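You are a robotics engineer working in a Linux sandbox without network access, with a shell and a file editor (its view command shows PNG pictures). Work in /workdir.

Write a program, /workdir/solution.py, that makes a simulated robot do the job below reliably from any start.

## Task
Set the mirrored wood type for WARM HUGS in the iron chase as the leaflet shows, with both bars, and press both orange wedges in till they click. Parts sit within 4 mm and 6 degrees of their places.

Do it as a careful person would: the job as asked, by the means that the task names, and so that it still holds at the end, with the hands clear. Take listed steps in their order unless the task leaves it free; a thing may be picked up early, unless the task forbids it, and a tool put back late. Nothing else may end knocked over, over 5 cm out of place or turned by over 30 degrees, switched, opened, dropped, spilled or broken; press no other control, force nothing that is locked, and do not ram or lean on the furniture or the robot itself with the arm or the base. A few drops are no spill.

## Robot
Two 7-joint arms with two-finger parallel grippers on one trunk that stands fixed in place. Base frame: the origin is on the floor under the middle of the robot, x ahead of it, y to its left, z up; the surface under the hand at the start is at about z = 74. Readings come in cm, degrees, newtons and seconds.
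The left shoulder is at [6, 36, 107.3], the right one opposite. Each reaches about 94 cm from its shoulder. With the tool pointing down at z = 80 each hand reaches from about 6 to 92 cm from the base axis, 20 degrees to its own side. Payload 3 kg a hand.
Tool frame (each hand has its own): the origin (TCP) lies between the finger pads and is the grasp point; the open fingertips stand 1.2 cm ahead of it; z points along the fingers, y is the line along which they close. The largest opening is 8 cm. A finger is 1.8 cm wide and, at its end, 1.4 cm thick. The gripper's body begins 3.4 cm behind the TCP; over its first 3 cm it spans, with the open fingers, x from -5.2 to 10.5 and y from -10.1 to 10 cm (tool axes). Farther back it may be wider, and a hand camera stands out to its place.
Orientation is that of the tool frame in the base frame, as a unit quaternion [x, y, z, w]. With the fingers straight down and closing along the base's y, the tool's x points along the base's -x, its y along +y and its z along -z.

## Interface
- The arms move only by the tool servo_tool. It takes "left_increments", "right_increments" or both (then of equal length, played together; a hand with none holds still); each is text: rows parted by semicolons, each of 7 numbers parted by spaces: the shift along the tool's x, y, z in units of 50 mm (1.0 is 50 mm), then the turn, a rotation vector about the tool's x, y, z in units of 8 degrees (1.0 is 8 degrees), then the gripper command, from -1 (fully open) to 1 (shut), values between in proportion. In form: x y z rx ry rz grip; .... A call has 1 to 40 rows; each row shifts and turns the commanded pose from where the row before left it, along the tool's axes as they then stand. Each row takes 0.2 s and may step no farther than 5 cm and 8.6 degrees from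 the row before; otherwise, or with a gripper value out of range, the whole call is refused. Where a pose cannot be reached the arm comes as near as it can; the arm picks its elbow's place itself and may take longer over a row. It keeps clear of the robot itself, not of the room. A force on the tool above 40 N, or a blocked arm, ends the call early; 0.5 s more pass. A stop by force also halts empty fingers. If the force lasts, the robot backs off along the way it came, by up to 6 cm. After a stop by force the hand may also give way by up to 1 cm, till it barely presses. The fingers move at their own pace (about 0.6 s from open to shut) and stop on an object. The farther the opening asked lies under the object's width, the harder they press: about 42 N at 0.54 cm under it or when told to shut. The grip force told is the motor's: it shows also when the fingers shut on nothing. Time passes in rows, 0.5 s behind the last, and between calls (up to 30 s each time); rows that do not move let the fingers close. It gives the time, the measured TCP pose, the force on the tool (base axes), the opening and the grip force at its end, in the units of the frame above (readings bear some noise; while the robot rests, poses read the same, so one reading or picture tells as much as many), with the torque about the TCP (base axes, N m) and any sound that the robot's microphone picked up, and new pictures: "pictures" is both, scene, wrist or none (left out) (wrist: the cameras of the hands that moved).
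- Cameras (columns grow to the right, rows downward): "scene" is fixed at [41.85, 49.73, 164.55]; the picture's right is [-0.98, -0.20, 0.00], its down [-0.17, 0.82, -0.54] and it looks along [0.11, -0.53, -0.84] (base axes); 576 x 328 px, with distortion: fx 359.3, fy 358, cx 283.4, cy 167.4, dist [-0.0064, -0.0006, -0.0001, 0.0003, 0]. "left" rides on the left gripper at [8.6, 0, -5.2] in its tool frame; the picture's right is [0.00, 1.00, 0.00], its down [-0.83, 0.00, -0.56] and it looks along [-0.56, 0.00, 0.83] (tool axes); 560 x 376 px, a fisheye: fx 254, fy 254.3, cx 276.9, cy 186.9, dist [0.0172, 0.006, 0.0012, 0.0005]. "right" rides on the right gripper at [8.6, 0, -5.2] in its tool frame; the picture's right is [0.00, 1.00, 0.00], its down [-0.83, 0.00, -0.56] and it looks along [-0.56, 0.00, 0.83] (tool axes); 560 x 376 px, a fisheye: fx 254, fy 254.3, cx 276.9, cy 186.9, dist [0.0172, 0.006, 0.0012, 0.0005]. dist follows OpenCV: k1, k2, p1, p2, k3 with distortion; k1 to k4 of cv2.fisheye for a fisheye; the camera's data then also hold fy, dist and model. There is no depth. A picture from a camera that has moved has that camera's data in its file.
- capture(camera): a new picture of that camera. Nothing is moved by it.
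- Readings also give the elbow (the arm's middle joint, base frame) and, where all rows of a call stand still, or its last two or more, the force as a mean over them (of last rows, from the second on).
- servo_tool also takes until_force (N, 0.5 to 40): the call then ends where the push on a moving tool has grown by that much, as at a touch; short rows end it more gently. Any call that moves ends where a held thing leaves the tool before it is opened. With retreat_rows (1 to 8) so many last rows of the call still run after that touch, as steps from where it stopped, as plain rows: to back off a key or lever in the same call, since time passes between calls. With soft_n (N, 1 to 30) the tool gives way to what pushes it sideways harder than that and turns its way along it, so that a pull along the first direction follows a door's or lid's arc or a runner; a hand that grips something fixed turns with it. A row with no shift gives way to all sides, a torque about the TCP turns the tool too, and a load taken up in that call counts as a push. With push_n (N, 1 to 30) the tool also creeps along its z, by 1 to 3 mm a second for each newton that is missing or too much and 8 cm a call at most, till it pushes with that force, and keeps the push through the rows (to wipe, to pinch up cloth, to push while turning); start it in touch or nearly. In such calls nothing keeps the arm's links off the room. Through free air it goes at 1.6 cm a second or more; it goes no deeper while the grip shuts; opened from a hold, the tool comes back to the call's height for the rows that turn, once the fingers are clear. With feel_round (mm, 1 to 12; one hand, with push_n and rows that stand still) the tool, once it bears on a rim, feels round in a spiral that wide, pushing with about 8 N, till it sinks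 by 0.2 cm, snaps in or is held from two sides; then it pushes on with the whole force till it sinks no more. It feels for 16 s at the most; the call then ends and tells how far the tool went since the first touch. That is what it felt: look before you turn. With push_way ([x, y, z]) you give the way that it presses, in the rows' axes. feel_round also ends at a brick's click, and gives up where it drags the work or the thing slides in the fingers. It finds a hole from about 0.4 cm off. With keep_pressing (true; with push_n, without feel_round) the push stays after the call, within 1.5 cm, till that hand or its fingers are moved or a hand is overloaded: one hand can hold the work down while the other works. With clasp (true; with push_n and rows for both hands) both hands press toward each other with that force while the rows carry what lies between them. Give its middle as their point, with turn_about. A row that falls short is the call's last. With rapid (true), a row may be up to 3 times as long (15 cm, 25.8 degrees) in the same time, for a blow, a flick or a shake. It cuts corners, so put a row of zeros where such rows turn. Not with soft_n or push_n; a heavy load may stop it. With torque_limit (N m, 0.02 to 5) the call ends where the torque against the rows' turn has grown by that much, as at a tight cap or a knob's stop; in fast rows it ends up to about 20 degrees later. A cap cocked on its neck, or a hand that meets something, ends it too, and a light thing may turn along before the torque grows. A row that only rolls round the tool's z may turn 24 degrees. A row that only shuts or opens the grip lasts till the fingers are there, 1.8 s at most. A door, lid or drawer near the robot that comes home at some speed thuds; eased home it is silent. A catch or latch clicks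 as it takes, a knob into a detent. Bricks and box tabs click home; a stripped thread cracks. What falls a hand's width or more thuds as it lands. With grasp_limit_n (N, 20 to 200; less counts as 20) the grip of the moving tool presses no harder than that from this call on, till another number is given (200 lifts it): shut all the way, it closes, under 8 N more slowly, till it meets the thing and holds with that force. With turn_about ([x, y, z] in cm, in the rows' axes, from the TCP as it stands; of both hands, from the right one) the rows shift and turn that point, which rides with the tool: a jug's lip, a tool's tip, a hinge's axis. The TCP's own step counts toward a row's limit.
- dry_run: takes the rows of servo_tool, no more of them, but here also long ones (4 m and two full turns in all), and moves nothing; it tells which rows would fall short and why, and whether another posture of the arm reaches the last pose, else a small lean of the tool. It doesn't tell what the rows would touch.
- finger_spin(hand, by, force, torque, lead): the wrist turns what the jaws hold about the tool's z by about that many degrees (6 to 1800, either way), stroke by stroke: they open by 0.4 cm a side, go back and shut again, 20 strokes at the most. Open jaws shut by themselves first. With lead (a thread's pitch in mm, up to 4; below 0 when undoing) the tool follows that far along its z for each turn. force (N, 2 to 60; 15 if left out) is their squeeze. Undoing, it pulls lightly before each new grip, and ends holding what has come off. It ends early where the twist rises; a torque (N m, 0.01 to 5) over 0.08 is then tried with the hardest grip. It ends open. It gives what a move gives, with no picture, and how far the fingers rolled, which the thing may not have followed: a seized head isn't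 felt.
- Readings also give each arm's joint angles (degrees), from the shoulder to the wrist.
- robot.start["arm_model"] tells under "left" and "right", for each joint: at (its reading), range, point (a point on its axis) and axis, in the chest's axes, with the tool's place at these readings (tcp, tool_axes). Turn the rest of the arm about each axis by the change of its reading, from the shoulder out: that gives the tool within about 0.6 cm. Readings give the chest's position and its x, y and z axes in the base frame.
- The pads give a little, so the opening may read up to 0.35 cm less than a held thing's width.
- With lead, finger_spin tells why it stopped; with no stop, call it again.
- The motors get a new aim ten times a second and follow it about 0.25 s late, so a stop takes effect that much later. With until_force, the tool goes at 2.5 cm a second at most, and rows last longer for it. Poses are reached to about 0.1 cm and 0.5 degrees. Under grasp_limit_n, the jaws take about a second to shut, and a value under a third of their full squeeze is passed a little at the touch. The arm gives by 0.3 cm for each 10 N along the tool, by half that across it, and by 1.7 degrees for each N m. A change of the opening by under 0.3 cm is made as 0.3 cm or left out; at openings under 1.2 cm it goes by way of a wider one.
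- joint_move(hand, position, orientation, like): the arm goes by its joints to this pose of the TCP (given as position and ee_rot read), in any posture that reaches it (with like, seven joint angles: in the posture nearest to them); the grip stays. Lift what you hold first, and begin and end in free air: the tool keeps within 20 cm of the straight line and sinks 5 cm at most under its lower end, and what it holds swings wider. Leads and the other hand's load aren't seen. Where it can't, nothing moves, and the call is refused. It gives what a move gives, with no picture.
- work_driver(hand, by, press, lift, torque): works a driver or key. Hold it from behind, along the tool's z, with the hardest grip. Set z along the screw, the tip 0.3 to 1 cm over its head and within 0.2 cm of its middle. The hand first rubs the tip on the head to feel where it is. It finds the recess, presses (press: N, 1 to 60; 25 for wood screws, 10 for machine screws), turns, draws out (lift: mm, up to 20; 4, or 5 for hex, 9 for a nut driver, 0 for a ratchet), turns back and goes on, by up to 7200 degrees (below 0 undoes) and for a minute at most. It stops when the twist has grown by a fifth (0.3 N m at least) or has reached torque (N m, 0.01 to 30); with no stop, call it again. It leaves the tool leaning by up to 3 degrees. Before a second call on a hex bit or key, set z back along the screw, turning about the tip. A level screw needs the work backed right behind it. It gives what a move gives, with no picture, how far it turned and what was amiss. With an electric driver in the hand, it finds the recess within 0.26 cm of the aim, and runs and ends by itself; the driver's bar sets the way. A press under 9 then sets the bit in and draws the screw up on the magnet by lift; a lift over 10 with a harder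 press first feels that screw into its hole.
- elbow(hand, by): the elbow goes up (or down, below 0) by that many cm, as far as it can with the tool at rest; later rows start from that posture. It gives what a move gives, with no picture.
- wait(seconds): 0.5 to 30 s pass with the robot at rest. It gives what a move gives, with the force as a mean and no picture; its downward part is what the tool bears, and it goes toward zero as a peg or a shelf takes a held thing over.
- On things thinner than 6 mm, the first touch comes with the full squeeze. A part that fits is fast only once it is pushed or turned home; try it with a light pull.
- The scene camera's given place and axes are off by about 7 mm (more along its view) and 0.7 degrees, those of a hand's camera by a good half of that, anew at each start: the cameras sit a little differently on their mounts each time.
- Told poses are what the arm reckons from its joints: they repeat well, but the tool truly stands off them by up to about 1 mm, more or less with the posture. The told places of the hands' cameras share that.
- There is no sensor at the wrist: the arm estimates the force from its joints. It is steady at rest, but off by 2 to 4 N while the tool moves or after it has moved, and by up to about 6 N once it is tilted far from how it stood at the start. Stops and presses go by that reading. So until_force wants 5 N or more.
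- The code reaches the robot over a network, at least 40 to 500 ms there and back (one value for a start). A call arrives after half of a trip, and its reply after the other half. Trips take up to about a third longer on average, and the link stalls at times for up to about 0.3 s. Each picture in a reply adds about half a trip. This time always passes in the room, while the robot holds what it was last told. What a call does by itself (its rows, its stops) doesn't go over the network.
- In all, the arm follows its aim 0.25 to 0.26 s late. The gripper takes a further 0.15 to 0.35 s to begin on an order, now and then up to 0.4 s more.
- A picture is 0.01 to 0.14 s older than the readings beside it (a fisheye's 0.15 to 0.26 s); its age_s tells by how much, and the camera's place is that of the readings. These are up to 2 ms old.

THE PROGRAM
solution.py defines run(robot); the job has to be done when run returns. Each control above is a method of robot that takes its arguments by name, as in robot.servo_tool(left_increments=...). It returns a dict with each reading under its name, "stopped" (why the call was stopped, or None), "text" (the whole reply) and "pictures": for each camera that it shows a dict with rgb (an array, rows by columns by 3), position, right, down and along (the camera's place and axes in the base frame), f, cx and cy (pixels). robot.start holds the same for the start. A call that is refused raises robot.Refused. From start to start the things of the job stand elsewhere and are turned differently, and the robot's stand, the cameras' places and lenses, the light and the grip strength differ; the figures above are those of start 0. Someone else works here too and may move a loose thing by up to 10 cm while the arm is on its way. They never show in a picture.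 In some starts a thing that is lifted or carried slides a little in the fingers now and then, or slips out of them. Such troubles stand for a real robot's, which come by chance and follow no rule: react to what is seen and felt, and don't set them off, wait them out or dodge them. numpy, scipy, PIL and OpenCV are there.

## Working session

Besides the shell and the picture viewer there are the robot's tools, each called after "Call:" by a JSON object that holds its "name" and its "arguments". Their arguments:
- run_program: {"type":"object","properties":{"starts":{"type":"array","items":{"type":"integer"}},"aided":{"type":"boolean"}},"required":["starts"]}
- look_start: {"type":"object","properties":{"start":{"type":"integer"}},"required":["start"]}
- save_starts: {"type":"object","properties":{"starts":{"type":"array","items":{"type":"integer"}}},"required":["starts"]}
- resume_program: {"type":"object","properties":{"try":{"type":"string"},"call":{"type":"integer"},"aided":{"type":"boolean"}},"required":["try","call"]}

Start 0 reads:
clock: 0.0
left_position: [48.08, 6.59, 100.47]
left_ee_rot: [-0.001, 1.0, -0.001, 0.0]
left_ft_force: [0.0, 0.0, 0.0]
left_ft_torque: [0.0, 0.0, 0.0]
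left_gripper_width: 8.0
left_grip_force: 0.0
left_joint angles: [25.7, -1.3, 9.2, 130.5, 0.3, 50.7, 34.7]
left_elbow: [12.11, 31.59, 139.09]
right_position: [46.36, -26.61, 105.31]
right_ee_rot: [0.0, 1.0, 0.0, 0.0]
right_ft_force: [0.0, 0.0, 0.0]
right_ft_torque: [0.0, 0.0, 0.0]
right_gripper_width: 8.0
right_grip_force: 0.1
right_joint angles: [5.9, -22.2, 6.9, 144.5, 3.0, 57.5, 10.6]
right_elbow: [1.6, -35.49, 139.71]
chest position: [0.01, 0.01, 107.28]
chest axes: [[1.0, 0.0, 0.0], [0.0, 1.0, 0.0], [0.0, 0.0, 1.0]]
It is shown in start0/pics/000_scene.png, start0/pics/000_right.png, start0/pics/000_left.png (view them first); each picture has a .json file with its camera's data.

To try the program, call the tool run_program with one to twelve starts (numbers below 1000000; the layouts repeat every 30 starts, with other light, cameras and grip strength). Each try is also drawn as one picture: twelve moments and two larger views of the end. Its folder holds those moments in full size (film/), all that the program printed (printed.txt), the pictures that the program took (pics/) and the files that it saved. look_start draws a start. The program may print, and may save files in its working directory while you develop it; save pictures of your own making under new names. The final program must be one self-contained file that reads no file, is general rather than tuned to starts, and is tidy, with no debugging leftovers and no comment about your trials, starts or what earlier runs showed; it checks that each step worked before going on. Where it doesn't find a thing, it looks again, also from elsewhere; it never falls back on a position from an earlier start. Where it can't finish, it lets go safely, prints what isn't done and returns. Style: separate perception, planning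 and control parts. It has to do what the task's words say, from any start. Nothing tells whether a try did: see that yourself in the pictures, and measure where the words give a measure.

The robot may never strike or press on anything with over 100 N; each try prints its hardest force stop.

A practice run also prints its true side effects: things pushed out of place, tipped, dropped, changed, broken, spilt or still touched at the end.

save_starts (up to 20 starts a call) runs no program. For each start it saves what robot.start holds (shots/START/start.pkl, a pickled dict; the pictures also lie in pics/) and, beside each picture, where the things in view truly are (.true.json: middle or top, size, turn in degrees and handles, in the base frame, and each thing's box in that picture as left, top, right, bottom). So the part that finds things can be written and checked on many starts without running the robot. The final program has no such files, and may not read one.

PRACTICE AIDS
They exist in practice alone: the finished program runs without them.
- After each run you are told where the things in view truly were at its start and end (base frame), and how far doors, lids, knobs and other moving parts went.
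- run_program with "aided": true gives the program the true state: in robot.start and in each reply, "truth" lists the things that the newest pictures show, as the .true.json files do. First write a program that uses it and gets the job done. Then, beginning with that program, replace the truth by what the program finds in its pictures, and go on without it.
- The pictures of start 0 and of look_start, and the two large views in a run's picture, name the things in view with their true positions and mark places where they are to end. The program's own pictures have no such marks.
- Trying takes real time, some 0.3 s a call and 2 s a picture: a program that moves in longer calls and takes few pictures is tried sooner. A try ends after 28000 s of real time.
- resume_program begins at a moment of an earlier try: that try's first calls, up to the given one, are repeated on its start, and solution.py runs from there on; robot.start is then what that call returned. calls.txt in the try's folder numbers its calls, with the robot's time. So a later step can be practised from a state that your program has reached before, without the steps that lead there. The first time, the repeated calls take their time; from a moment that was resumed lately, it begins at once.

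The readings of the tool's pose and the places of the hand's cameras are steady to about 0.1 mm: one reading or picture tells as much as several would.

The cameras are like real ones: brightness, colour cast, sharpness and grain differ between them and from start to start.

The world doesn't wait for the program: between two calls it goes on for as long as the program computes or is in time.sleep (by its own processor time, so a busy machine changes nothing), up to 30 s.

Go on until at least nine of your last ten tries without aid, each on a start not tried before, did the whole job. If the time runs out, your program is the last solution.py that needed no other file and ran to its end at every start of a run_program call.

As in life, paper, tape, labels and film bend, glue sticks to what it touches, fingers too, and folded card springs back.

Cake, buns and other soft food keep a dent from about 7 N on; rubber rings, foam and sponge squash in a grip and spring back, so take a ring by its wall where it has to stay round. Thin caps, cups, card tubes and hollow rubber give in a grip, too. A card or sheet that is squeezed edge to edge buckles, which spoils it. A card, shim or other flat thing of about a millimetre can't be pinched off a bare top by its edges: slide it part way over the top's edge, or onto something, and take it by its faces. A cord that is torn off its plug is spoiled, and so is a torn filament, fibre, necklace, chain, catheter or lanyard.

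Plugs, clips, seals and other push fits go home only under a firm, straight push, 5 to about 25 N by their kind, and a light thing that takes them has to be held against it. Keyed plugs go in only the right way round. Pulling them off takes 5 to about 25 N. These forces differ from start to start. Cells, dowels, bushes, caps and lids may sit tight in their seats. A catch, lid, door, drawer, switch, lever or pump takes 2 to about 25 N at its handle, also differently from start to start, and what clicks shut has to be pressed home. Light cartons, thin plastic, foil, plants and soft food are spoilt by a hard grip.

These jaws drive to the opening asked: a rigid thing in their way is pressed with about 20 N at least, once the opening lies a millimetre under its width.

```bash
cd /workdir && ls -laR . | head -50 && for f in start0/pics/*.json; do echo $f; cat $f; echo; done; nproc; free -g; python3 -c "import cv2, numpy, scipy; print(cv2.__version__, numpy.__version__, scipy.__version__)"
```

```text
.:
total 16
drwxr-xr-x  4 agent agent 4096 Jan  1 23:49 .
drwxr-xr-x 22 root  root  4096 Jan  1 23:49 ..
drwxr-xr-x  2 agent agent 4096 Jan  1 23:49 pics
drwxr-xr-x  3 agent agent 4096 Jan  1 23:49 start0

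./pics:
total 8
drwxr-xr-x 2 agent agent 4096 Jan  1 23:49 .
drwxr-xr-x 4 agent agent 4096 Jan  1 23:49 ..

./start0:
total 12
drwxr-xr-x 3 agent agent 4096 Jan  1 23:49 .
drwxr-xr-x 4 agent agent 4096 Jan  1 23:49 ..
drwxr-xr-x 2 agent agent 4096 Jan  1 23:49 pics

./start0/pics:
total 848
drwxr-xr-x 2 agent agent   4096 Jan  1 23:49 .
drwxr-xr-x 3 agent agent   4096 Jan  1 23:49 ..
-rw-r--r-- 1 agent agent    268 Jan  1  1970 000_left.json
-rw-r--r-- 1 agent agent 265076 Jan  1  1970 000_left.png
-rw-r--r-- 1 agent agent    267 Jan  1  1970 000_right.json
-rw-r--r-- 1 agent agent 258040 Jan  1  1970 000_right.png
-rw-r--r-- 1 agent agent    276 Jan  1  1970 000_scene.json
-rw-r--r-- 1 agent agent 319967 Jan  1  1970 000_scene.png
start0/pics/000_left.json
{"position": [39.41, 6.61, 105.63], "right": [-0.0002, 1.0, -0.0012], "down": [0.8271, 0.0009, 0.5622], "along": [0.5622, -0.0008, -0.8271], "f": 254.0, "cx": 276.9, "cy": 186.9, "fy": 254.3, "dist": [0.0172, 0.006, 0.0012, 0.0005], "model": "fisheye", "age_s": 0.165}
start0/pics/000_right.json
{"position": [37.75, -26.56, 110.51], "right": [0.0002, 1.0, -0.0], "down": [0.8265, -0.0002, 0.5631], "along": [0.5631, -0.0001, -0.8265], "f": 254.0, "cx": 276.9, "cy": 186.9, "fy": 254.3, "dist": [0.0172, 0.006, 0.0012, 0.0005], "model": "fisheye", "age_s": 0.171}
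start0/pics/000_scene.json
{"position": [41.85, 49.73, 164.55], "right": [-0.979, -0.2037, 0.0], "down": [-0.1712, 0.8227, -0.5421], "along": [0.1104, -0.5307, -0.8403], "f": 359.3, "cx": 283.4, "cy": 167.4, "fy": 358.0, "dist": [-0.0064, -0.0006, -0.0001, 0.0003, 0], "model": "radial", "age_s": 0.118}
2
               total        used        free      shared  buff/cache   available
Mem:               3           0           3           0           0           3
Swap:              0           0           0
4.12.0 2.3.5 1.16.1
```

View /workdir/start0/pics/000_scene.png

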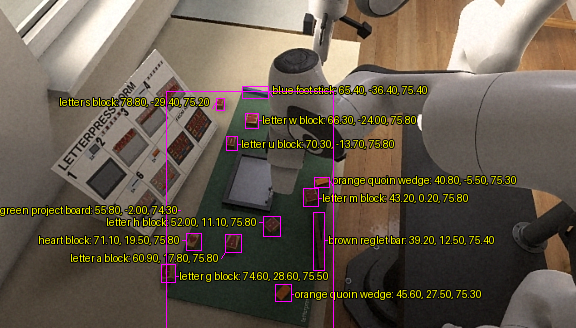

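View /workdir/start0/pics/000_left.png

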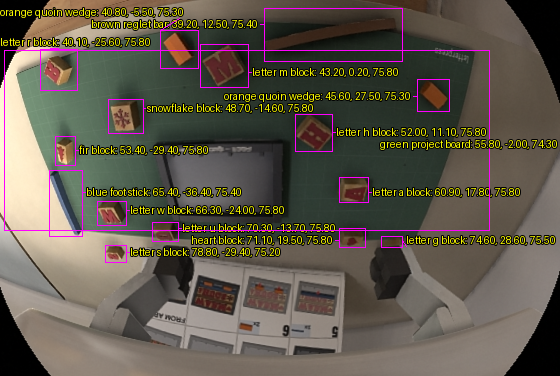

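View /workdir/start0/pics/000_right.png

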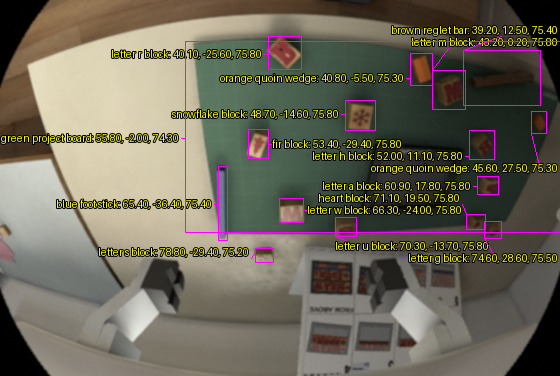

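Call:
{"name": "save_starts", "arguments": {"starts": [0,1,2,3,4,5,6,7,8,9,10,11,12,13,14]}}

```text
shots/0: start.pkl, pics/000_scene.true.json, pics/000_right.true.json, pics/000_left.true.json
shots/1: start.pkl, pics/000_scene.true.json, pics/000_right.true.json, pics/000_left.true.json
shots/2: start.pkl, pics/000_scene.true.json, pics/000_right.true.json, pics/000_left.true.json
shots/3: start.pkl, pics/000_scene.true.json, pics/000_right.true.json, pics/000_left.true.json
shots/4: start.pkl, pics/000_scene.true.json, pics/000_right.true.json, pics/000_left.true.json
shots/5: start.pkl, pics/000_scene.true.json, pics/000_right.true.json, pics/000_left.true.json
shots/6: start.pkl, pics/000_scene.true.json, pics/000_right.true.json, pics/000_left.true.json
shots/7: start.pkl, pics/000_scene.true.json, pics/000_right.true.json, pics/000_left.true.json
shots/8: start.pkl, pics/000_scene.true.json, pics/000_right.true.json, pics/000_left.true.json
shots/9: start.pkl, pics/000_scene.true.json, pics/000_right.true.json, pics/000_left.true.json
shots/10: start.pkl, pics/000_scene.true.json, pics/000_right.true.json, pics/000_left.true.json
shots/11: start.pkl, pics/000_scene.true.json, pics/000_right.true.json, pics/000_left.true.json
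shots/12: start.pkl, pics/000_scene.true.json, pics/000_right.true.json, pics/000_left.true.json
shots/13: start.pkl, pics/000_scene.true.json, pics/000_right.true.json, pics/000_left.true.json
shots/14: start.pkl, pics/000_scene.true.json, pics/000_right.true.json, pics/000_left.true.json
```

```bash
cd /workdir && ls -R shots/0; cat shots/0/pics/000_scene.true.json; echo; python3 -c "
import pickle
s=pickle.load(open('shots/0/start.pkl','rb'))
for k,v in s.items():
    if k=='pictures':
        for c,p in v.items():
            print(c,{kk:(vv.shape if hasattr(vv,'shape') and kk=='rgb' else vv) for kk,vv in p.items()})
    else: print(k,':',v)
"
```

```text
shots/0:
pics
start.pkl

shots/0/pics:
000_left.json
000_left.png
000_left.true.json
000_right.json
000_right.png
000_right.true.json
000_scene.json
000_scene.png
000_scene.true.json
{"time_s": 0.0, "things": [{"name": "letter w block", "centre": [66.3, -24.0, 75.8], "size": [4.0, 3.6, 2.3], "yaw": -86.0, "tilt": 0, "foot_top_z": [74.6, 76.9], "box": [245, 113, 258, 128]}, {"name": "letter a block", "centre": [60.9, 17.8, 75.8], "size": [3.0, 3.6, 2.3], "yaw": 177.0, "tilt": 0, "foot_top_z": [74.6, 76.9], "box": [225, 234, 241, 252]}, {"name": "letter r block", "centre": [40.1, -25.6, 75.8], "size": [2.6, 3.6, 2.3], "yaw": -43.0, "tilt": 0, "foot_top_z": [74.6, 76.9]}, {"name": "letter m block", "centre": [43.2, 0.2, 75.8], "size": [3.6, 3.6, 2.3], "yaw": 117.0, "tilt": 0, "foot_top_z": [74.6, 76.9], "box": [303, 188, 318, 206]}, {"name": "heart block", "centre": [71.1, 19.5, 75.8], "size": [2.2, 3.6, 2.3], "yaw": 174.0, "tilt": 0, "foot_top_z": [74.6, 76.9], "box": [186, 233, 201, 250]}, {"name": "brown reglet bar", "centre": [39.2, 12.5, 75.4], "size": [15.4, 1.2, 1.7], "yaw": 105.0, "tilt": 0, "foot_top_z": [74.6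, 76.3], "box": [313, 212, 324, 270]}, {"name": "fir block", "centre": [53.4, -29.4, 75.8], "size": [2.0, 3.6, 2.3], "yaw": -111.0, "tilt": 0, "foot_top_z": [74.6, 76.9]}, {"name": "letter h block", "centre": [52.0, 11.1, 75.8], "size": [2.9, 3.6, 2.3], "yaw": 145.0, "tilt": 0, "foot_top_z": [74.6, 76.9], "box": [263, 216, 280, 236]}, {"name": "letter u block", "centre": [70.3, -13.7, 75.8], "size": [2.5, 3.6, 2.3], "yaw": 5.0, "tilt": 0, "foot_top_z": [74.6, 76.9], "box": [226, 136, 237, 150]}, {"name": "letter g block", "centre": [74.6, 28.6, 75.5], "size": [2.7, 3.6, 2.3], "yaw": 21.0, "tilt": 12, "foot_top_z": [74.0, 77.0], "box": [161, 264, 175, 282]}, {"name": "letter s block", "centre": [78.8, -29.4, 75.2], "size": [2.1, 3.6, 2.3], "yaw": -173.0, "tilt": 0, "foot_top_z": [74.0, 76.3], "box": [216, 98, 224, 110]}, {"name": "snowflake block", "centre": [48.7, -14.6, 75.8], "size": [3.2, 3.6, 2.3], "yaw": 88.0, "tilt": 0, "foot_top_z": [74.6, 76.9]}, {"name": "blue foot stick", "centre": [65.4, -36.4, 75.4], "size": [15.4, 1.2, 1.7], "yaw": 173.0, "tilt": 0, "foot_top_z": [74.6, 76.3], "box": [242, 86, 268, 98]}, {"name": "orange quoin wedge", "centre": [45.6, 27.5, 75.3], "size": [3.6, 1.4, 2.0], "yaw": -119.0, "tilt": 90, "foot_top_z": [74.6, 76.0], "box": [275, 284, 291, 301]}, {"name": "orange quoin wedge", "centre": [40.8, -5.5, 75.3], "size": [3.6, 1.4, 2.0], "yaw": -151.0, "tilt": 90, "foot_top_z": [74.6, 76.0], "box": [314, 177, 329, 187]}, {"name": "green project board", "centre": [55.8, -2.0, 74.3], "size": [72.0, 35.0, 0.6], "yaw": -90.0, "tilt": 0, "foot_top_z": [74.0, 74.6], "box": [166, 91, 333, 328]}]}
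stopped : None
text : clock: 0.0
left_position: [48.08, 6.59, 100.47]
left_ee_rot: [-0.001, 1.0, -0.001, 0.0]
left_ft_force: [0.0, 0.0, 0.0]
left_ft_torque: [0.0, 0.0, 0.0]
left_gripper_width: 8.0
left_grip_force: 0.0
left_joint angles: [25.7, -1.3, 9.2, 130.5, 0.3, 50.7, 34.7]
left_elbow: [12.11, 31.59, 139.09]
right_position: [46.36, -26.61, 105.31]
right_ee_rot: [0.0, 1.0, 0.0, 0.0]
right_ft_force: [0.0, 0.0, 0.0]
right_ft_torque: [0.0, 0.0, 0.0]
right_gripper_width: 8.0
right_grip_force: 0.1
right_joint angles: [5.9, -22.2, 6.9, 144.5, 3.0, 57.5, 10.6]
right_elbow: [1.6, -35.49, 139.71]
chest position: [0.01, 0.01, 107.28]
chest axes: [[1.0, 0.0, 0.0], [0.0, 1.0, 0.0], [0.0, 0.0, 1.0]]
clock : 0.0
left_position : [48.08, 6.59, 100.47]
left_ee_rot : [-0.001, 1.0, -0.001, 0.0]
left_ft_force : [0.0, 0.0, 0.0]
left_ft_torque : [0.0, 0.0, 0.0]
left_gripper_width : 8.0
left_grip_force : 0.0
left_joint angles : [25.7, -1.3, 9.2, 130.5, 0.3, 50.7, 34.7]
left_elbow : [12.11, 31.59, 139.09]
right_position : [46.36, -26.61, 105.31]
right_ee_rot : [0.0, 1.0, 0.0, 0.0]
right_ft_force : [0.0, 0.0, 0.0]
right_ft_torque : [0.0, 0.0, 0.0]
right_gripper_width : 8.0
right_grip_force : 0.1
right_joint angles : [5.9, -22.2, 6.9, 144.5, 3.0, 57.5, 10.6]
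right_elbow : [1.6, -35.49, 139.71]
chest position : [0.01, 0.01, 107.28]
chest axes : [[1.0, 0.0, 0.0], [0.0, 1.0, 0.0], [0.0, 0.0, 1.0]]
scene {'position': array([ 41.85,  49.73, 164.55]), 'right': array([-0.979 , -0.2037,  0.    ]), 'down': array([-0.1712,  0.8227, -0.5421]), 'along': array([ 0.1104, -0.5307, -0.8403]), 'f': 359.3, 'cx': 283.4, 'cy': 167.4, 'fy': 358.0, 'dist': array([-0.0064, -0.0006, -0.0001,  0.0003,  0.    ]), 'model': 'radial', 'age_s': 0.118, 'rgb': (328, 576, 3)}
right {'position': array([ 37.75, -26.56, 110.51]), 'right': array([ 2.e-04,  1.e+00, -0.e+00]), 'down': array([ 8.265e-01, -2.000e-04,  5.631e-01]), 'along': array([ 5.631e-01, -1.000e-04, -8.265e-01]), 'f': 254.0, 'cx': 276.9, 'cy': 186.9, 'fy': 254.3, 'dist': array([0.0172, 0.006 , 0.0012, 0.0005]), 'model': 'fisheye', 'age_s': 0.171, 'rgb': (376, 560, 3)}
left {'position': array([ 39.41,   6.61, 105.63]), 'right': array([-2.0e-04,  1.0e+00, -1.2e-03]), 'down': array([0.8271, 0.0009, 0.5622]), 'along': array([ 5.622e-01, -8.000e-04, -8.271e-01]), 'f': 254.0, 'cx': 276.9, 'cy': 186.9, 'fy': 254.3, 'dist': array([0.0172, 0.006 , 0.0012, 0.0005]), 'model': 'fisheye', 'age_s': 0.165, 'rgb': (376, 560, 3)}
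arm_model : {'left': {'at': [25.72, -1.28, 9.18, 130.49, 0.34, 50.73, 34.73], 'range': [[-164.0, 164.0], [-99.0, 99.0], [-164.0, 164.0], [6.0, 174.0], [-164.0, 164.0], [-33.0, 179.0], [-209.0, 119.0]], 'point': [[6.0, 36.0, 0.0], [6.0, 36.0, 0.0], [5.37, 36.31, 31.59], [12.13, 31.59, 31.77], [40.84, 11.64, 13.88], [40.84, 11.64, 13.88], [48.08, 6.62, 3.18]], 'axis': [[0.0, 0.0, -1.0], [0.434, 0.9009, 0.0], [0.0201, -0.0097, -0.9998], [0.5721, 0.8202, 0.0036], [-0.6366, 0.4413, 0.6324], [0.569, 0.8224, -0.0011], [0.0001, 0.0013, 1.0]], 'slides': [False, False, False, False, False, False, False], 'tcp': [48.08, 6.6, -6.82], 'tool_axes': [[-1.0, -0.0009, 0.0001], [-0.0009, 1.0, -0.0013], [-0.0001, -0.0013, -1.0]]}, 'right': {'at': [5.93, -22.16, 6.87, 144.5, 3.04, 57.51, 10.63], 'range': [[-164.0, 164.0], [-99.0, 99.0], [-164.0, 164.0], [6.0, 174.0], [-164.0, 164.0], [-33.0, 179.0], [-209.0, 119.0]], 'point': [[6.0, -36.0, 0.0], [6.0, -36.0, 0.0], [-5.85, -37.23, 29.27], [1.59, -35.47, 32.36], [37.7, -28.22, 18.7], [37.7, -28.22, 18.7], [46.35, -26.6, 8.01]], 'axis': [[0.0, 0.0, 1.0], [-0.1034, 0.9946, 0.0], [-0.3751, -0.039, 0.9262], [-0.2128, 0.9761, -0.0451], [0.8293, 0.156, -0.5366], [-0.1851, 0.9827, -0.0003], [0.0008, -0.0001, -1.0]], 'slides': [False, False, False, False, False, False, False], 'tcp': [46.36, -26.6, -1.99], 'tool_axes': [[-1.0, -0.0007, -0.0008], [-0.0007, 1.0, -0.0001], [0.0008, -0.0001, -1.0]]}}
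```

```bash
cd /workdir && mkdir -p tmp && python3 -c "
from PIL import Image
im=Image.open('shots/0/pics/000_scene.png'); im.resize((im.width*3,im.height*3),Image.LANCZOS).save('tmp/a.png')
im=Image.open('shots/0/pics/000_left.png'); im.resize((im.width*3,im.height*3),Image.LANCZOS).rotate(180).save('tmp/b.png')
"
```

```text
(no output)
```

View /workdir/tmp/a.png

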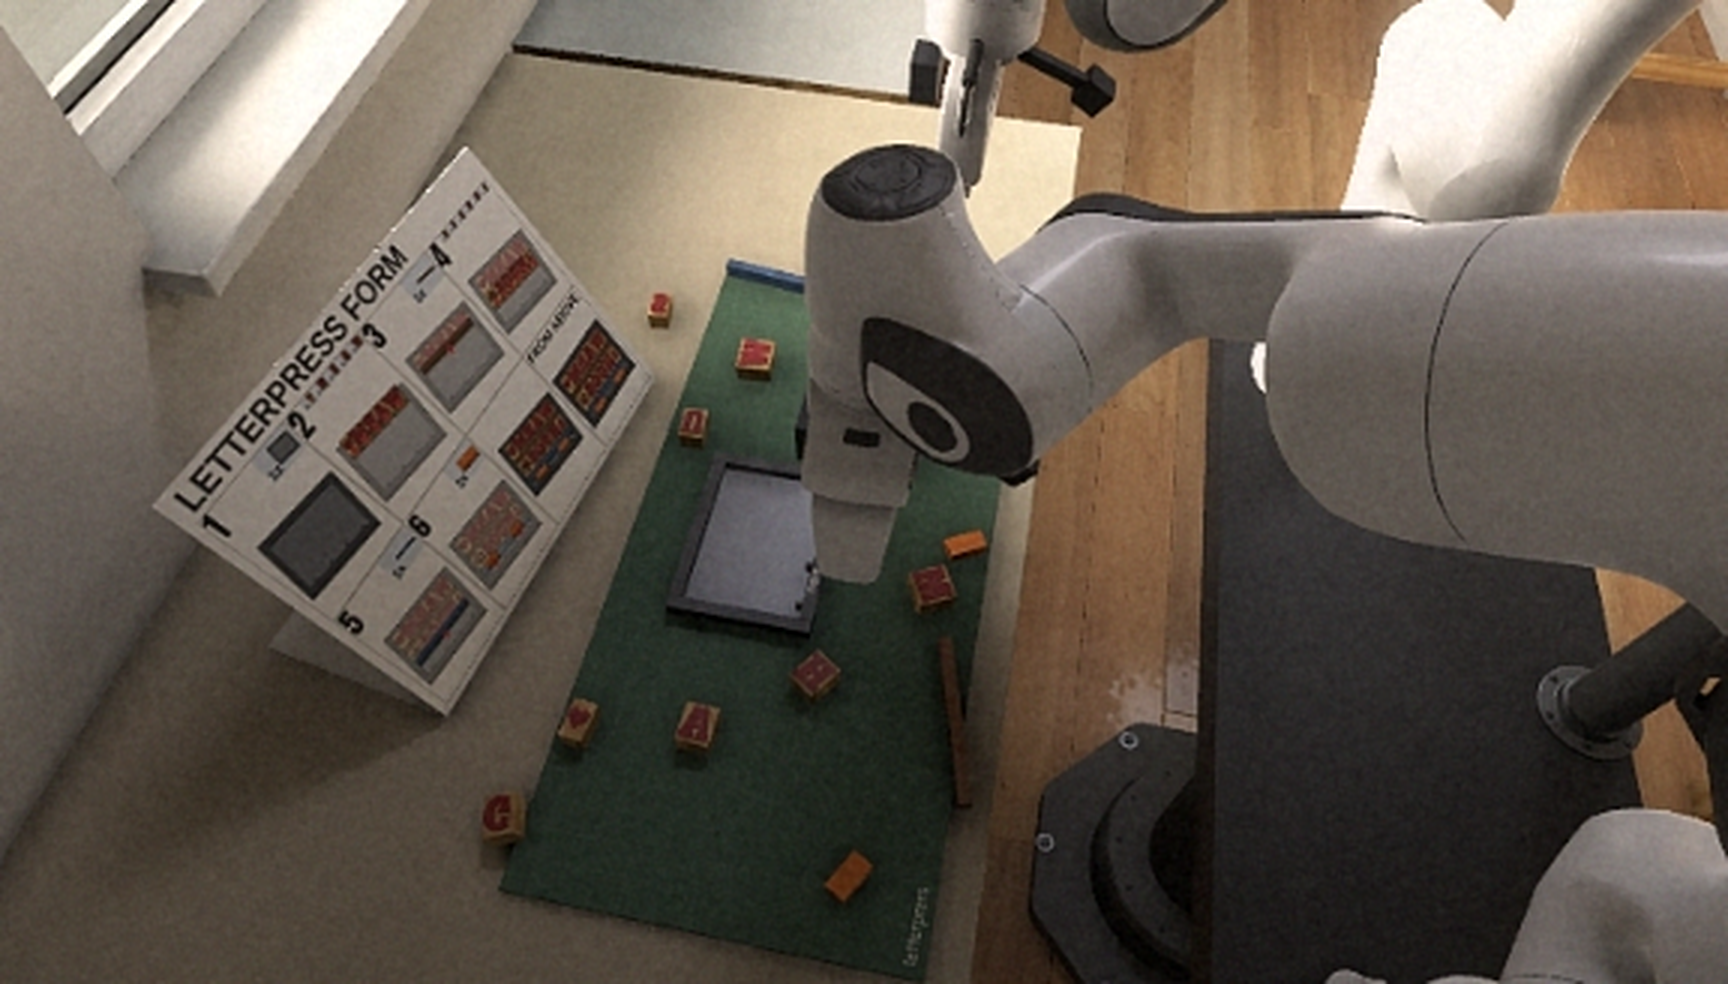

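View /workdir/tmp/b.png

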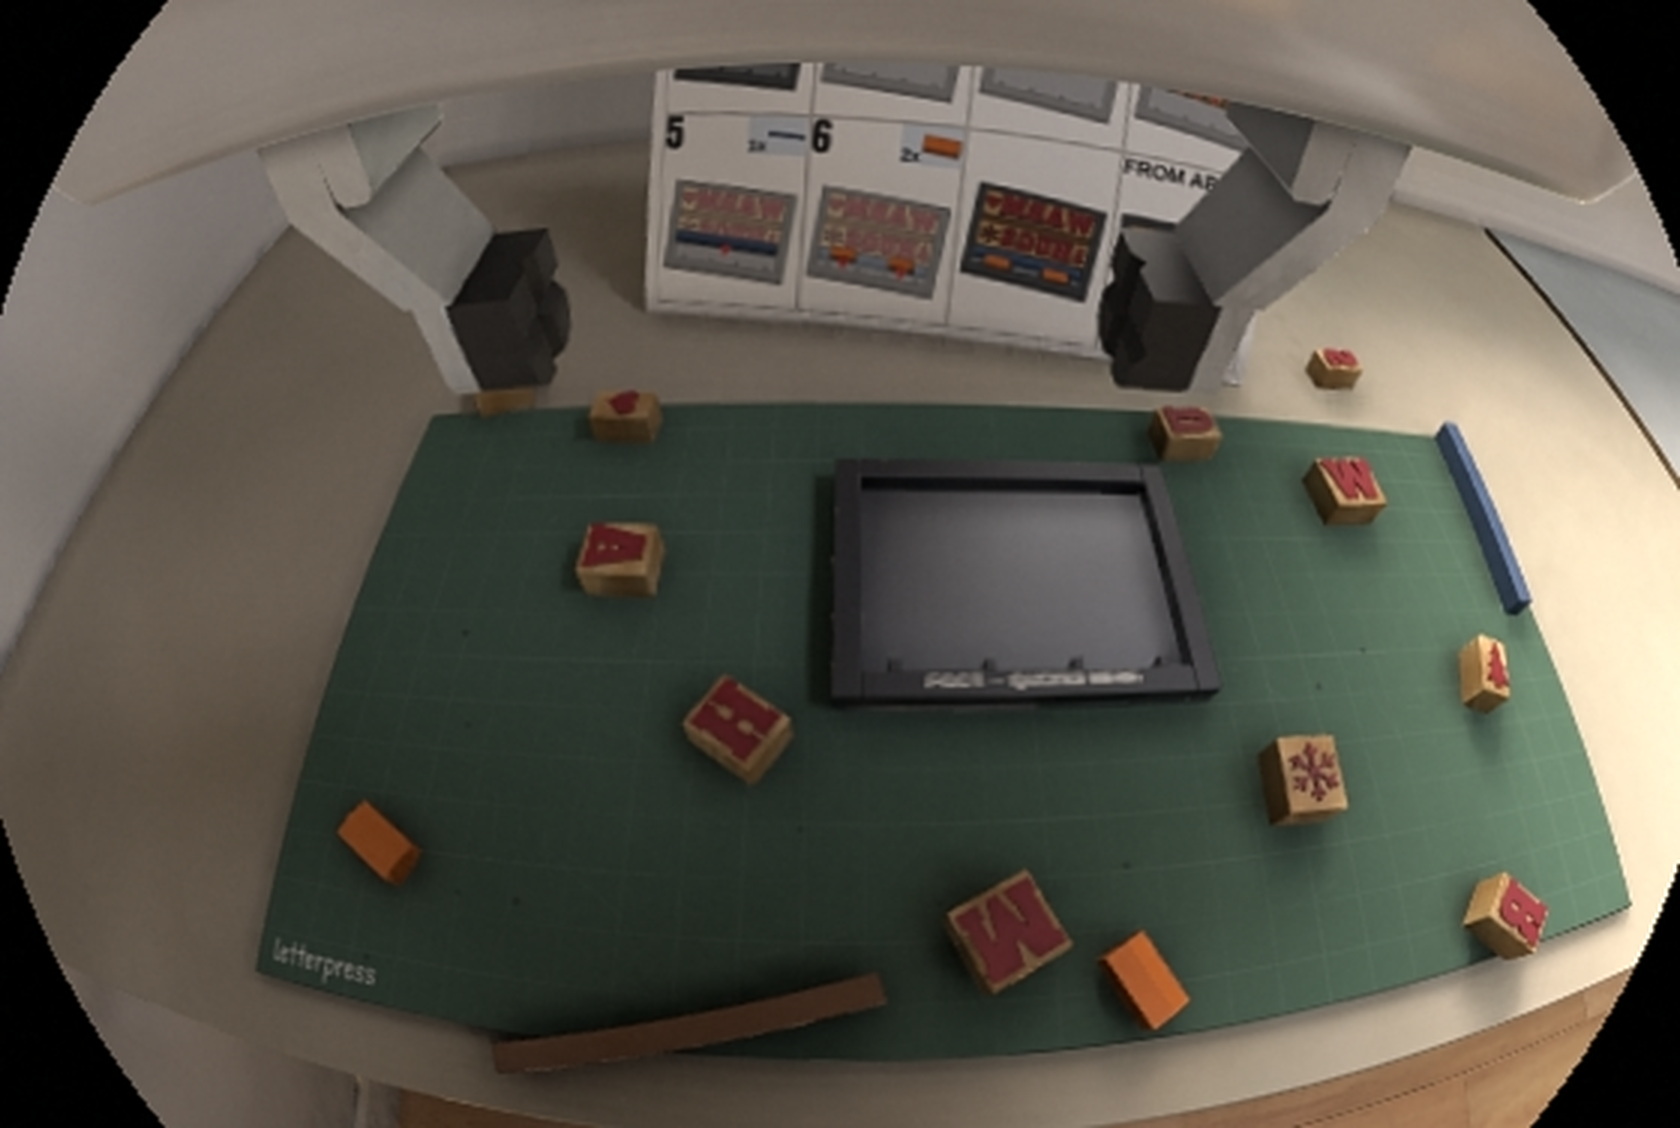

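```bash
cd /workdir && python3 -c "
from PIL import Image
for name,rng in (('a',range(0,9)),('c',range(9,15))):
  W=Image.new('RGB',(576*3,328*3))
  for k,i in enumerate(rng):
    im=Image.open(f'shots/{i}/pics/000_scene.png'); W.paste(im,(k%3*576,k//3*328))
  W.save(f'tmp/{name}.png')
W=Image.new('RGB',(560*3,376*3))
for k,i in enumerate(range(1,10)):
    im=Image.open(f'shots/{i}/pics/000_left.png').rotate(180); W.paste(im,(k%3*560,k//3*376))
W.save('tmp/b.png')
"
python3 - <<'E'
import json,pickle
for i in range(15):
    T={}
    for c in ('scene','left','right'):
        for t in json.load(open(f'shots/{i}/pics/000_{c}.true.json'))['things']:
            T[(t['name'],tuple(t.get('centre',[])))]=t
    s=pickle.load(open(f'shots/{i}/start.pkl','rb'))
    print('==',i,s['left_position'],s['right_position'],s['chest position'],s['pictures']['scene']['position'])
    if i<5:
      for k,t in sorted(T.items()):
        print('  ',t['name'],t.get('centre'),t.get('size'),t.get('yaw'),t.get('tilt'))
E
```

```text
== 0 [48.08, 6.59, 100.47] [46.36, -26.61, 105.31] [0.01, 0.01, 107.28] [ 41.85  49.73 164.55]
   blue foot stick [65.4, -36.4, 75.4] [15.4, 1.2, 1.7] 173.0 0
   brown reglet bar [39.2, 12.5, 75.4] [15.4, 1.2, 1.7] 105.0 0
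   fir block [53.4, -29.4, 75.8] [2.0, 3.6, 2.3] -111.0 0
   green project board [55.8, -2.0, 74.3] [72.0, 35.0, 0.6] -90.0 0
   heart block [71.1, 19.5, 75.8] [2.2, 3.6, 2.3] 174.0 0
   letter a block [60.9, 17.8, 75.8] [3.0, 3.6, 2.3] 177.0 0
   letter g block [74.6, 28.6, 75.5] [2.7, 3.6, 2.3] 21.0 12
   letter h block [52.0, 11.1, 75.8] [2.9, 3.6, 2.3] 145.0 0
   letter m block [43.2, 0.2, 75.8] [3.6, 3.6, 2.3] 117.0 0
   letter r block [40.1, -25.6, 75.8] [2.6, 3.6, 2.3] -43.0 0
   letter s block [78.8, -29.4, 75.2] [2.1, 3.6, 2.3] -173.0 0
   letter u block [70.3, -13.7, 75.8] [2.5, 3.6, 2.3] 5.0 0
   letter w block [66.3, -24.0, 75.8] [4.0, 3.6, 2.3] -86.0 0
   orange quoin wedge [40.8, -5.5, 75.3] [3.6, 1.4, 2.0] -151.0 90
   orange quoin wedge [45.6, 27.5, 75.3] [3.6, 1.4, 2.0] -119.0 90
   snowflake block [48.7, -14.6, 75.8] [3.2, 3.6, 2.3] 88.0 0
== 1 [55.88, 22.06, 107.57] [51.89, -23.81, 101.77] [0.0, 0.0, 107.3] [ 16.29  65.38 154.75]
   blue foot stick [54.1, -26.6, 75.4] [15.4, 1.2, 1.7] -129.0 0
   brown reglet bar [40.6, 33.2, 75.4] [15.4, 1.2, 1.7] 69.0 0
   fir block [69.8, -28.8, 75.6] [2.0, 3.6, 2.3] 151.0 14
   heart block [71.8, 17.7, 75.8] [2.2, 3.6, 2.3] -21.0 0
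   iron chase [60.3, 8.0, 75.4] [18.2, 13.8, 1.6] -90.0 0
   letter a block [74.7, 41.8, 75.5] [3.0, 3.6, 2.3] -128.0 10
   letter g block [70.7, 30.6, 75.8] [2.7, 3.6, 2.3] -21.0 0
   letter h block [50.0, 43.1, 75.8] [2.9, 3.6, 2.3] 90.0 0
   letter m block [43.0, 10.0, 75.8] [3.6, 3.6, 2.3] 28.0 0
   letter r block [42.8, -3.2, 75.8] [2.6, 3.6, 2.3] -155.0 0
   letter s block [68.7, -23.0, 75.8] [2.1, 3.6, 2.3] -172.0 0
   letter u block [66.3, -9.9, 75.8] [2.5, 3.6, 2.3] 49.0 0
   letter w block [74.0, -19.3, 75.6] [4.0, 3.6, 2.3] -96.0 15
   orange quoin wedge [36.5, -9.2, 74.7] [3.6, 1.4, 2.0] 104.0 90
   orange quoin wedge [50.3, 7.3, 75.3] [3.6, 1.4, 2.0] -55.0 90
   snowflake block [59.1, 43.2, 75.8] [3.2, 3.6, 2.3] -118.0 0
== 2 [46.71, 28.54, 103.24] [50.44, -13.78, 102.9] [-0.01, -0.0, 107.31] [ 13.96 -66.66 115.59]
   blue foot stick [40.9, -3.2, 74.6] [15.4, 1.2, 1.7] 81.0 90
   brown reglet bar [57.2, 22.4, 75.4] [15.4, 1.2, 1.7] 168.0 0
   fir block [65.2, -26.8, 75.8] [2.0, 3.6, 2.3] 7.0 0
   green project board [60.8, 8.0, 74.3] [72.0, 35.0, 0.6] -90.0 0
   heart block [76.1, 25.6, 75.8] [2.2, 3.6, 2.3] 102.0 0
   letter a block [75.6, 40.2, 75.8] [3.0, 3.6, 2.3] -161.0 0
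   letter g block [76.7, 12.9, 75.8] [2.7, 3.6, 2.3] 15.0 0
   letter h block [49.7, 33.0, 75.8] [2.9, 3.6, 2.3] -151.0 0
   letter m block [56.7, 41.9, 75.8] [3.6, 3.6, 2.3] 63.0 0
   letter r block [55.4, -6.4, 75.8] [2.6, 3.6, 2.3] 153.0 0
   letter s block [66.4, -19.5, 75.8] [2.1, 3.6, 2.3] 109.0 0
   letter u block [73.7, -4.8, 75.8] [2.5, 3.6, 2.3] 127.0 0
   letter w block [76.3, -12.5, 75.8] [4.0, 3.6, 2.3] -98.0 0
   orange quoin wedge [44.4, 20.1, 75.3] [3.6, 1.4, 2.0] -178.0 90
   orange quoin wedge [50.5, 7.3, 75.3] [3.6, 1.4, 2.0] 131.0 90
   snowflake block [43.9, 8.6, 75.8] [3.2, 3.6, 2.3] -126.0 0
== 3 [49.81, 17.88, 106.82] [62.13, -18.61, 102.04] [-0.0, -0.01, 107.3] [ 25.27 -74.88 119.92]
   blue foot stick [47.7, -6.4, 75.4] [15.4, 1.2, 1.7] -107.0 0
   brown reglet bar [50.5, 25.9, 75.4] [15.4, 1.2, 1.7] -131.0 0
   fir block [64.9, -31.7, 75.8] [2.0, 3.6, 2.3] -175.0 0
   heart block [68.3, 36.6, 75.8] [2.2, 3.6, 2.3] -71.0 0
   iron chase [65.3, 3.0, 75.4] [18.2, 13.8, 1.6] -90.0 0
   letter a block [82.0, 32.8, 75.2] [3.0, 3.6, 2.3] 140.0 0
   letter g block [71.5, 20.3, 75.8] [2.7, 3.6, 2.3] 109.0 0
   letter h block [78.2, 38.6, 75.8] [2.9, 3.6, 2.3] 103.0 0
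   letter m block [54.6, 37.8, 75.8] [3.6, 3.6, 2.3] 73.0 0
   letter r block [47.8, -22.3, 75.8] [2.6, 3.6, 2.3] 110.0 0
   letter s block [76.7, -22.0, 75.8] [2.1, 3.6, 2.3] 174.0 0
   letter u block [76.7, 15.7, 75.8] [2.5, 3.6, 2.3] -91.0 0
   letter w block [72.5, -15.6, 75.8] [4.0, 3.6, 2.3] 43.0 0
   orange quoin wedge [59.8, 37.1, 75.3] [3.6, 1.4, 2.0] -131.0 90
   orange quoin wedge [64.9, -23.7, 75.3] [3.6, 1.4, 2.0] -124.0 90
   snowflake block [44.9, 16.0, 75.8] [3.2, 3.6, 2.3] -121.0 0
== 4 [59.4, 21.01, 101.36] [64.87, -24.45, 107.69] [0.03, -0.0, 107.3] [ 16.56 -92.64 165.73]
   blue foot stick [41.4, -19.1, 75.4] [15.4, 1.2, 1.7] -101.0 0
   brown reglet bar [43.4, 14.9, 75.4] [15.4, 1.2, 1.7] -170.0 0
   fir block [51.3, -27.2, 75.8] [2.0, 3.6, 2.3] 146.0 0
   heart block [71.9, 14.9, 75.8] [2.2, 3.6, 2.3] -22.0 0
   iron chase [60.3, 3.0, 75.4] [18.2, 13.8, 1.6] -90.0 0
   letter a block [76.2, 31.5, 75.2] [3.0, 3.6, 2.3] 100.0 0
   letter g block [64.5, 28.6, 75.8] [2.7, 3.6, 2.3] 114.0 0
   letter h block [64.3, 39.6, 75.7] [2.9, 3.6, 2.3] -17.0 15
   letter m block [49.5, 35.3, 75.8] [3.6, 3.6, 2.3] 26.0 0
   letter r block [60.1, -20.5, 75.8] [2.6, 3.6, 2.3] 88.0 0
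   letter s block [62.1, -27.2, 75.8] [2.1, 3.6, 2.3] -37.0 0
   letter u block [70.0, -12.5, 75.8] [2.5, 3.6, 2.3] -174.0 0
   letter w block [74.6, -29.0, 75.6] [4.0, 3.6, 2.3] 139.0 9
   orange quoin wedge [45.6, 10.5, 75.3] [3.6, 1.4, 2.0] -165.0 90
   orange quoin wedge [56.4, -29.3, 75.3] [3.6, 1.4, 2.0] -25.0 90
   snowflake block [42.0, 24.5, 75.8] [3.2, 3.6, 2.3] 147.0 0
== 5 [56.69, 26.62, 98.92] [58.6, -29.95, 106.47] [-0.0, -0.02, 107.29] [  9.44 -59.43 143.21]
== 6 [52.21, 29.18, 104.44] [50.23, -15.55, 99.77] [0.01, 0.01, 107.29] [ 32.67   3.63 179.56]
== 7 [48.1, 33.92, 105.05] [61.46, -14.36, 103.45] [0.01, -0.03, 107.28] [ 32.95   5.1  180.51]
== 8 [56.4, 28.36, 107.89] [55.32, -23.59, 101.07] [0.01, 0.01, 107.29] [ 35.27  -6.68 184.82]
== 9 [42.99, 29.13, 102.43] [65.31, -22.25, 98.78] [0.01, -0.01, 107.3] [ 35.51  12.29 182.18]
== 10 [48.13, 20.21, 103.06] [54.28, -31.02, 101.99] [-0.01, -0.0, 107.31] [   7.22 -130.48  179.1 ]
== 11 [60.84, 28.31, 107.81] [60.93, -13.39, 104.4] [0.01, -0.0, 107.28] [  42.56 -106.39  118.2 ]
== 12 [51.84, 16.83, 99.83] [60.53, -31.75, 107.07] [0.02, 0.02, 107.3] [ 25.88 -69.69 139.9 ]
== 13 [51.48, 17.1, 108.67] [54.93, -24.78, 102.17] [0.01, -0.0, 107.3] [ -5.04  58.53 140.13]
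== 14 [50.65, 28.83, 101.3] [60.39, -12.21, 107.18] [0.02, -0.0, 107.28] [ 10.08 -64.1  141.79]
```

View /workdir/tmp/a.png

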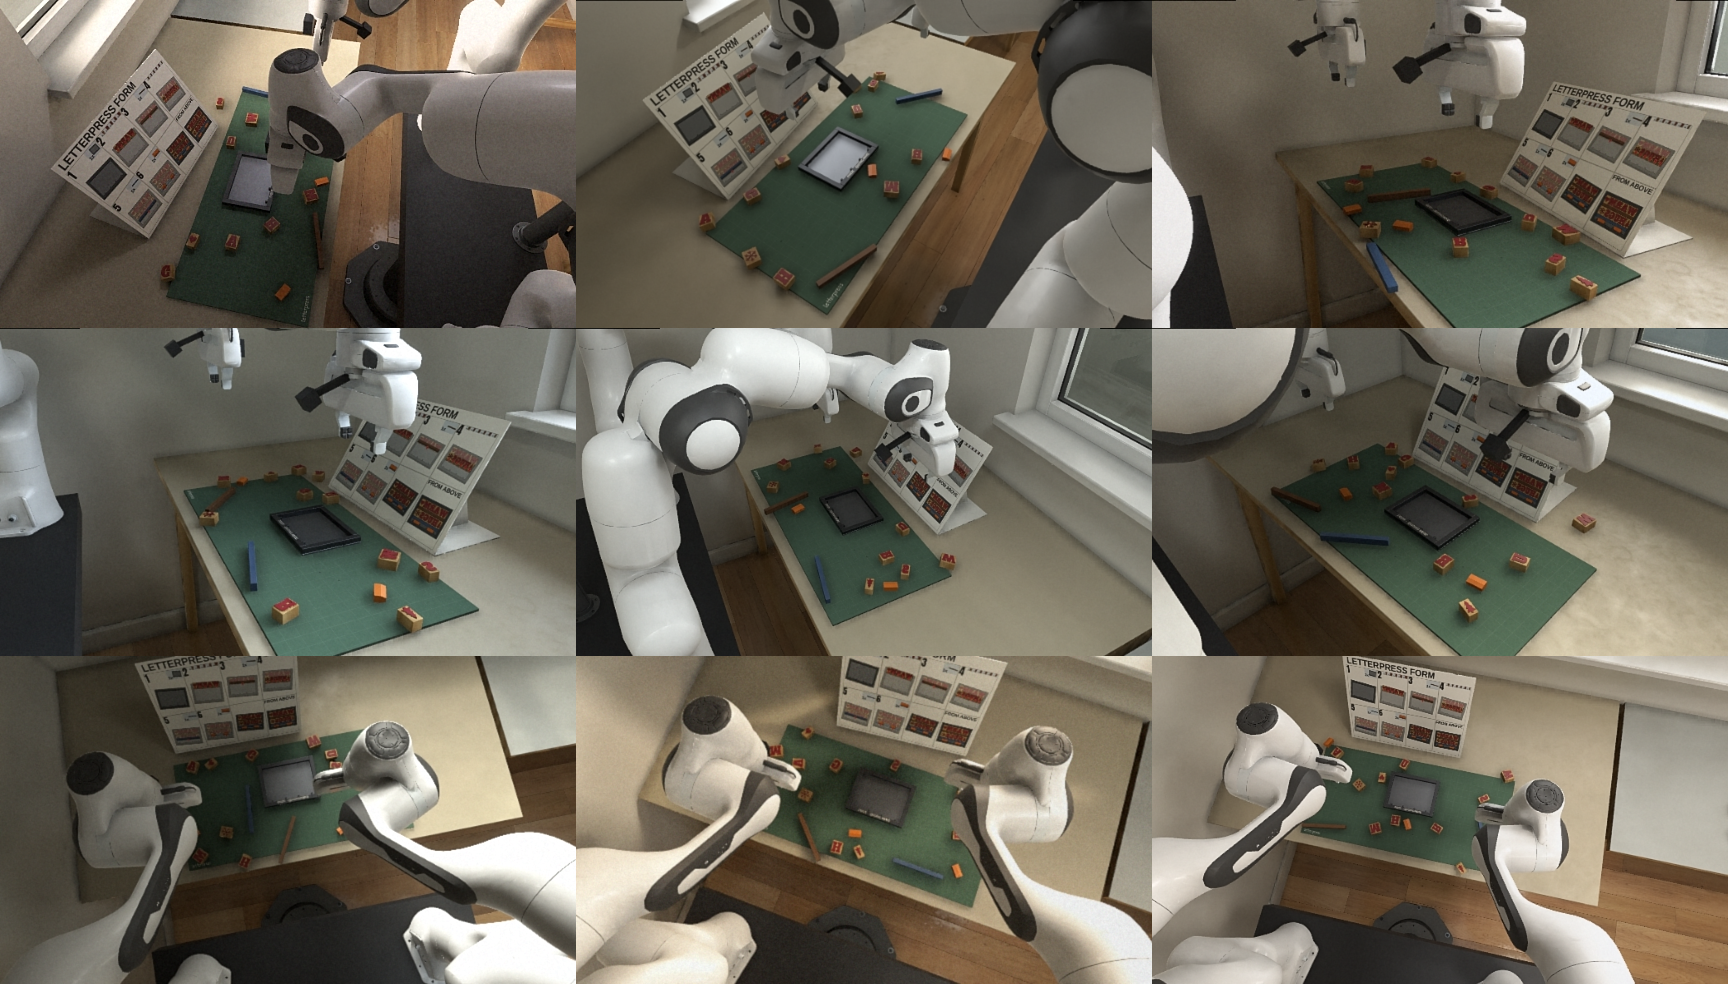

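View /workdir/tmp/b.png

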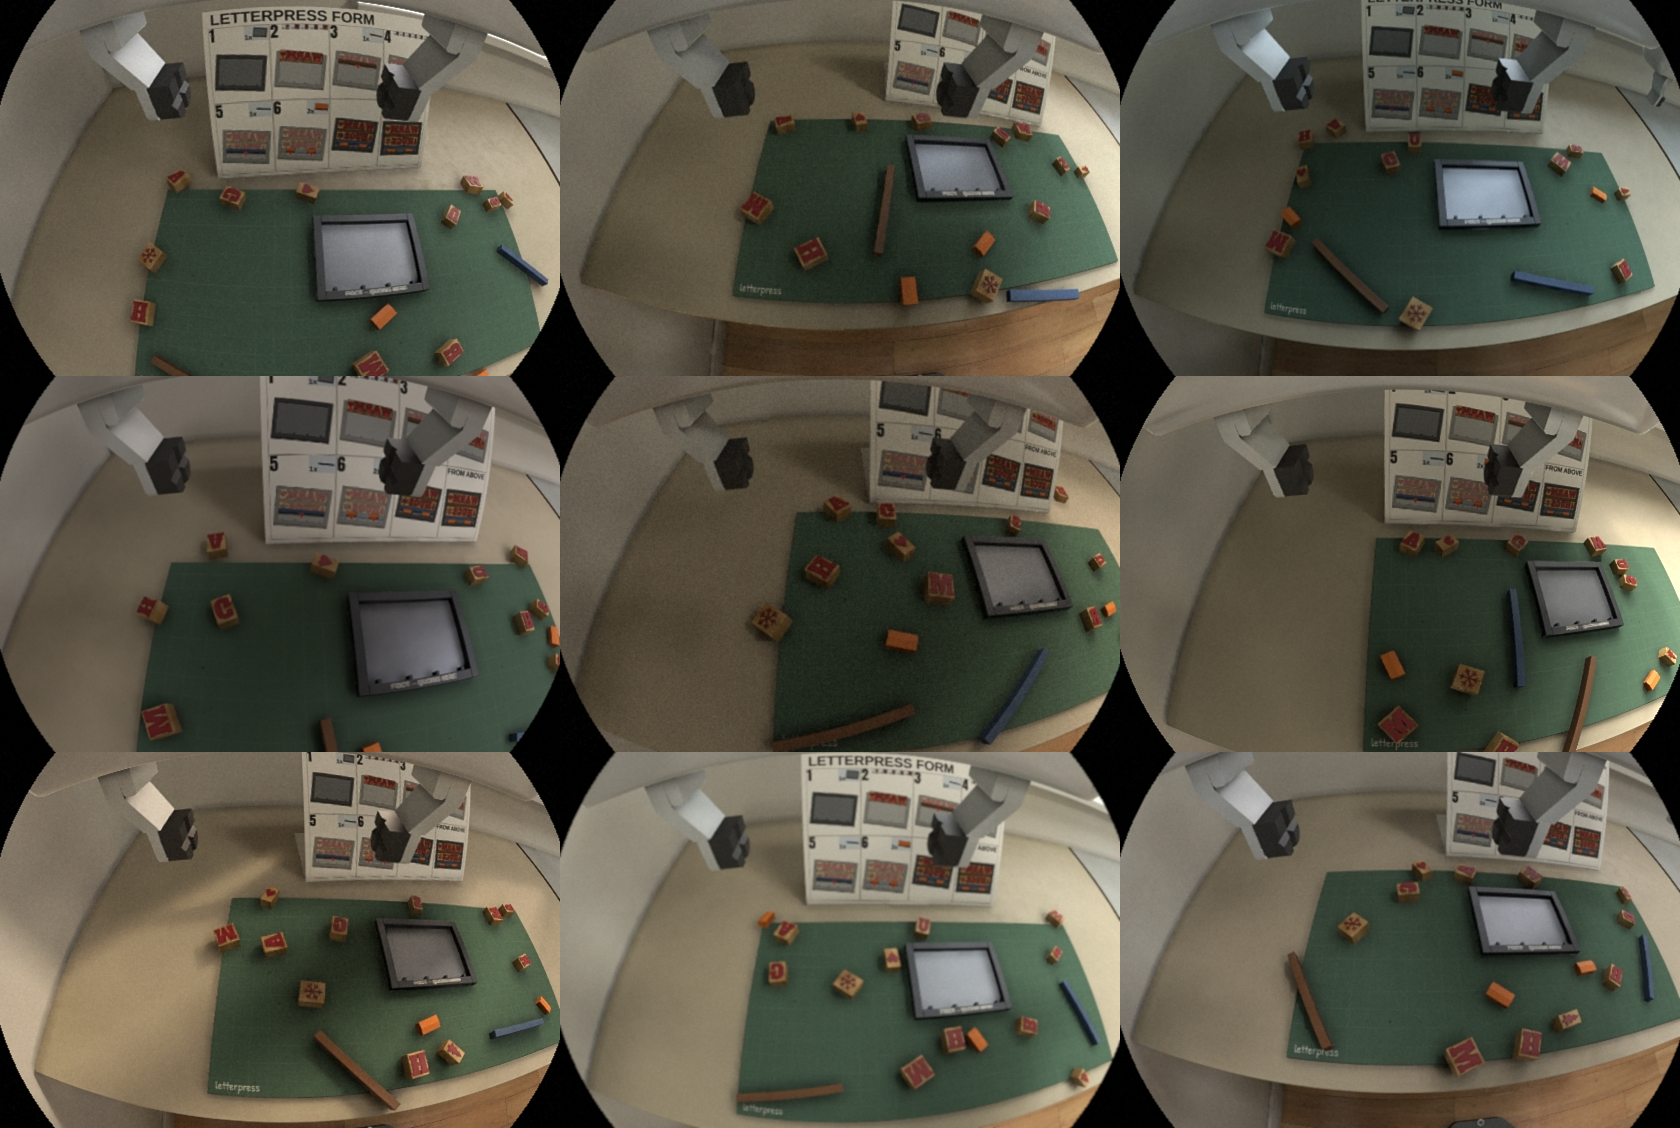

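Call:
{"name": "save_starts", "arguments": {"starts": [15,16,17,18,19,20,21,22,23,24,25,26,27,28,29]}}

```text
shots/15: start.pkl, pics/000_scene.true.json, pics/000_right.true.json, pics/000_left.true.json
shots/16: start.pkl, pics/000_scene.true.json, pics/000_right.true.json, pics/000_left.true.json
shots/17: start.pkl, pics/000_scene.true.json, pics/000_right.true.json, pics/000_left.true.json
shots/18: start.pkl, pics/000_scene.true.json, pics/000_right.true.json, pics/000_left.true.json
shots/19: start.pkl, pics/000_scene.true.json, pics/000_right.true.json, pics/000_left.true.json
shots/20: start.pkl, pics/000_scene.true.json, pics/000_right.true.json, pics/000_left.true.json
shots/21: start.pkl, pics/000_scene.true.json, pics/000_right.true.json, pics/000_left.true.json
shots/22: start.pkl, pics/000_scene.true.json, pics/000_right.true.json, pics/000_left.true.json
shots/23: start.pkl, pics/000_scene.true.json, pics/000_right.true.json, pics/000_left.true.json
shots/24: start.pkl, pics/000_scene.true.json, pics/000_right.true.json, pics/000_left.true.json
shots/25: start.pkl, pics/000_scene.true.json, pics/000_right.true.json, pics/000_left.true.json
shots/26: start.pkl, pics/000_scene.true.json, pics/000_right.true.json, pics/000_left.true.json
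shots/27: start.pkl, pics/000_scene.true.json, pics/000_right.true.json, pics/000_left.true.json
shots/28: start.pkl, pics/000_scene.true.json, pics/000_right.true.json, pics/000_left.true.json
shots/29: start.pkl, pics/000_scene.true.json, pics/000_right.true.json, pics/000_left.true.json
```

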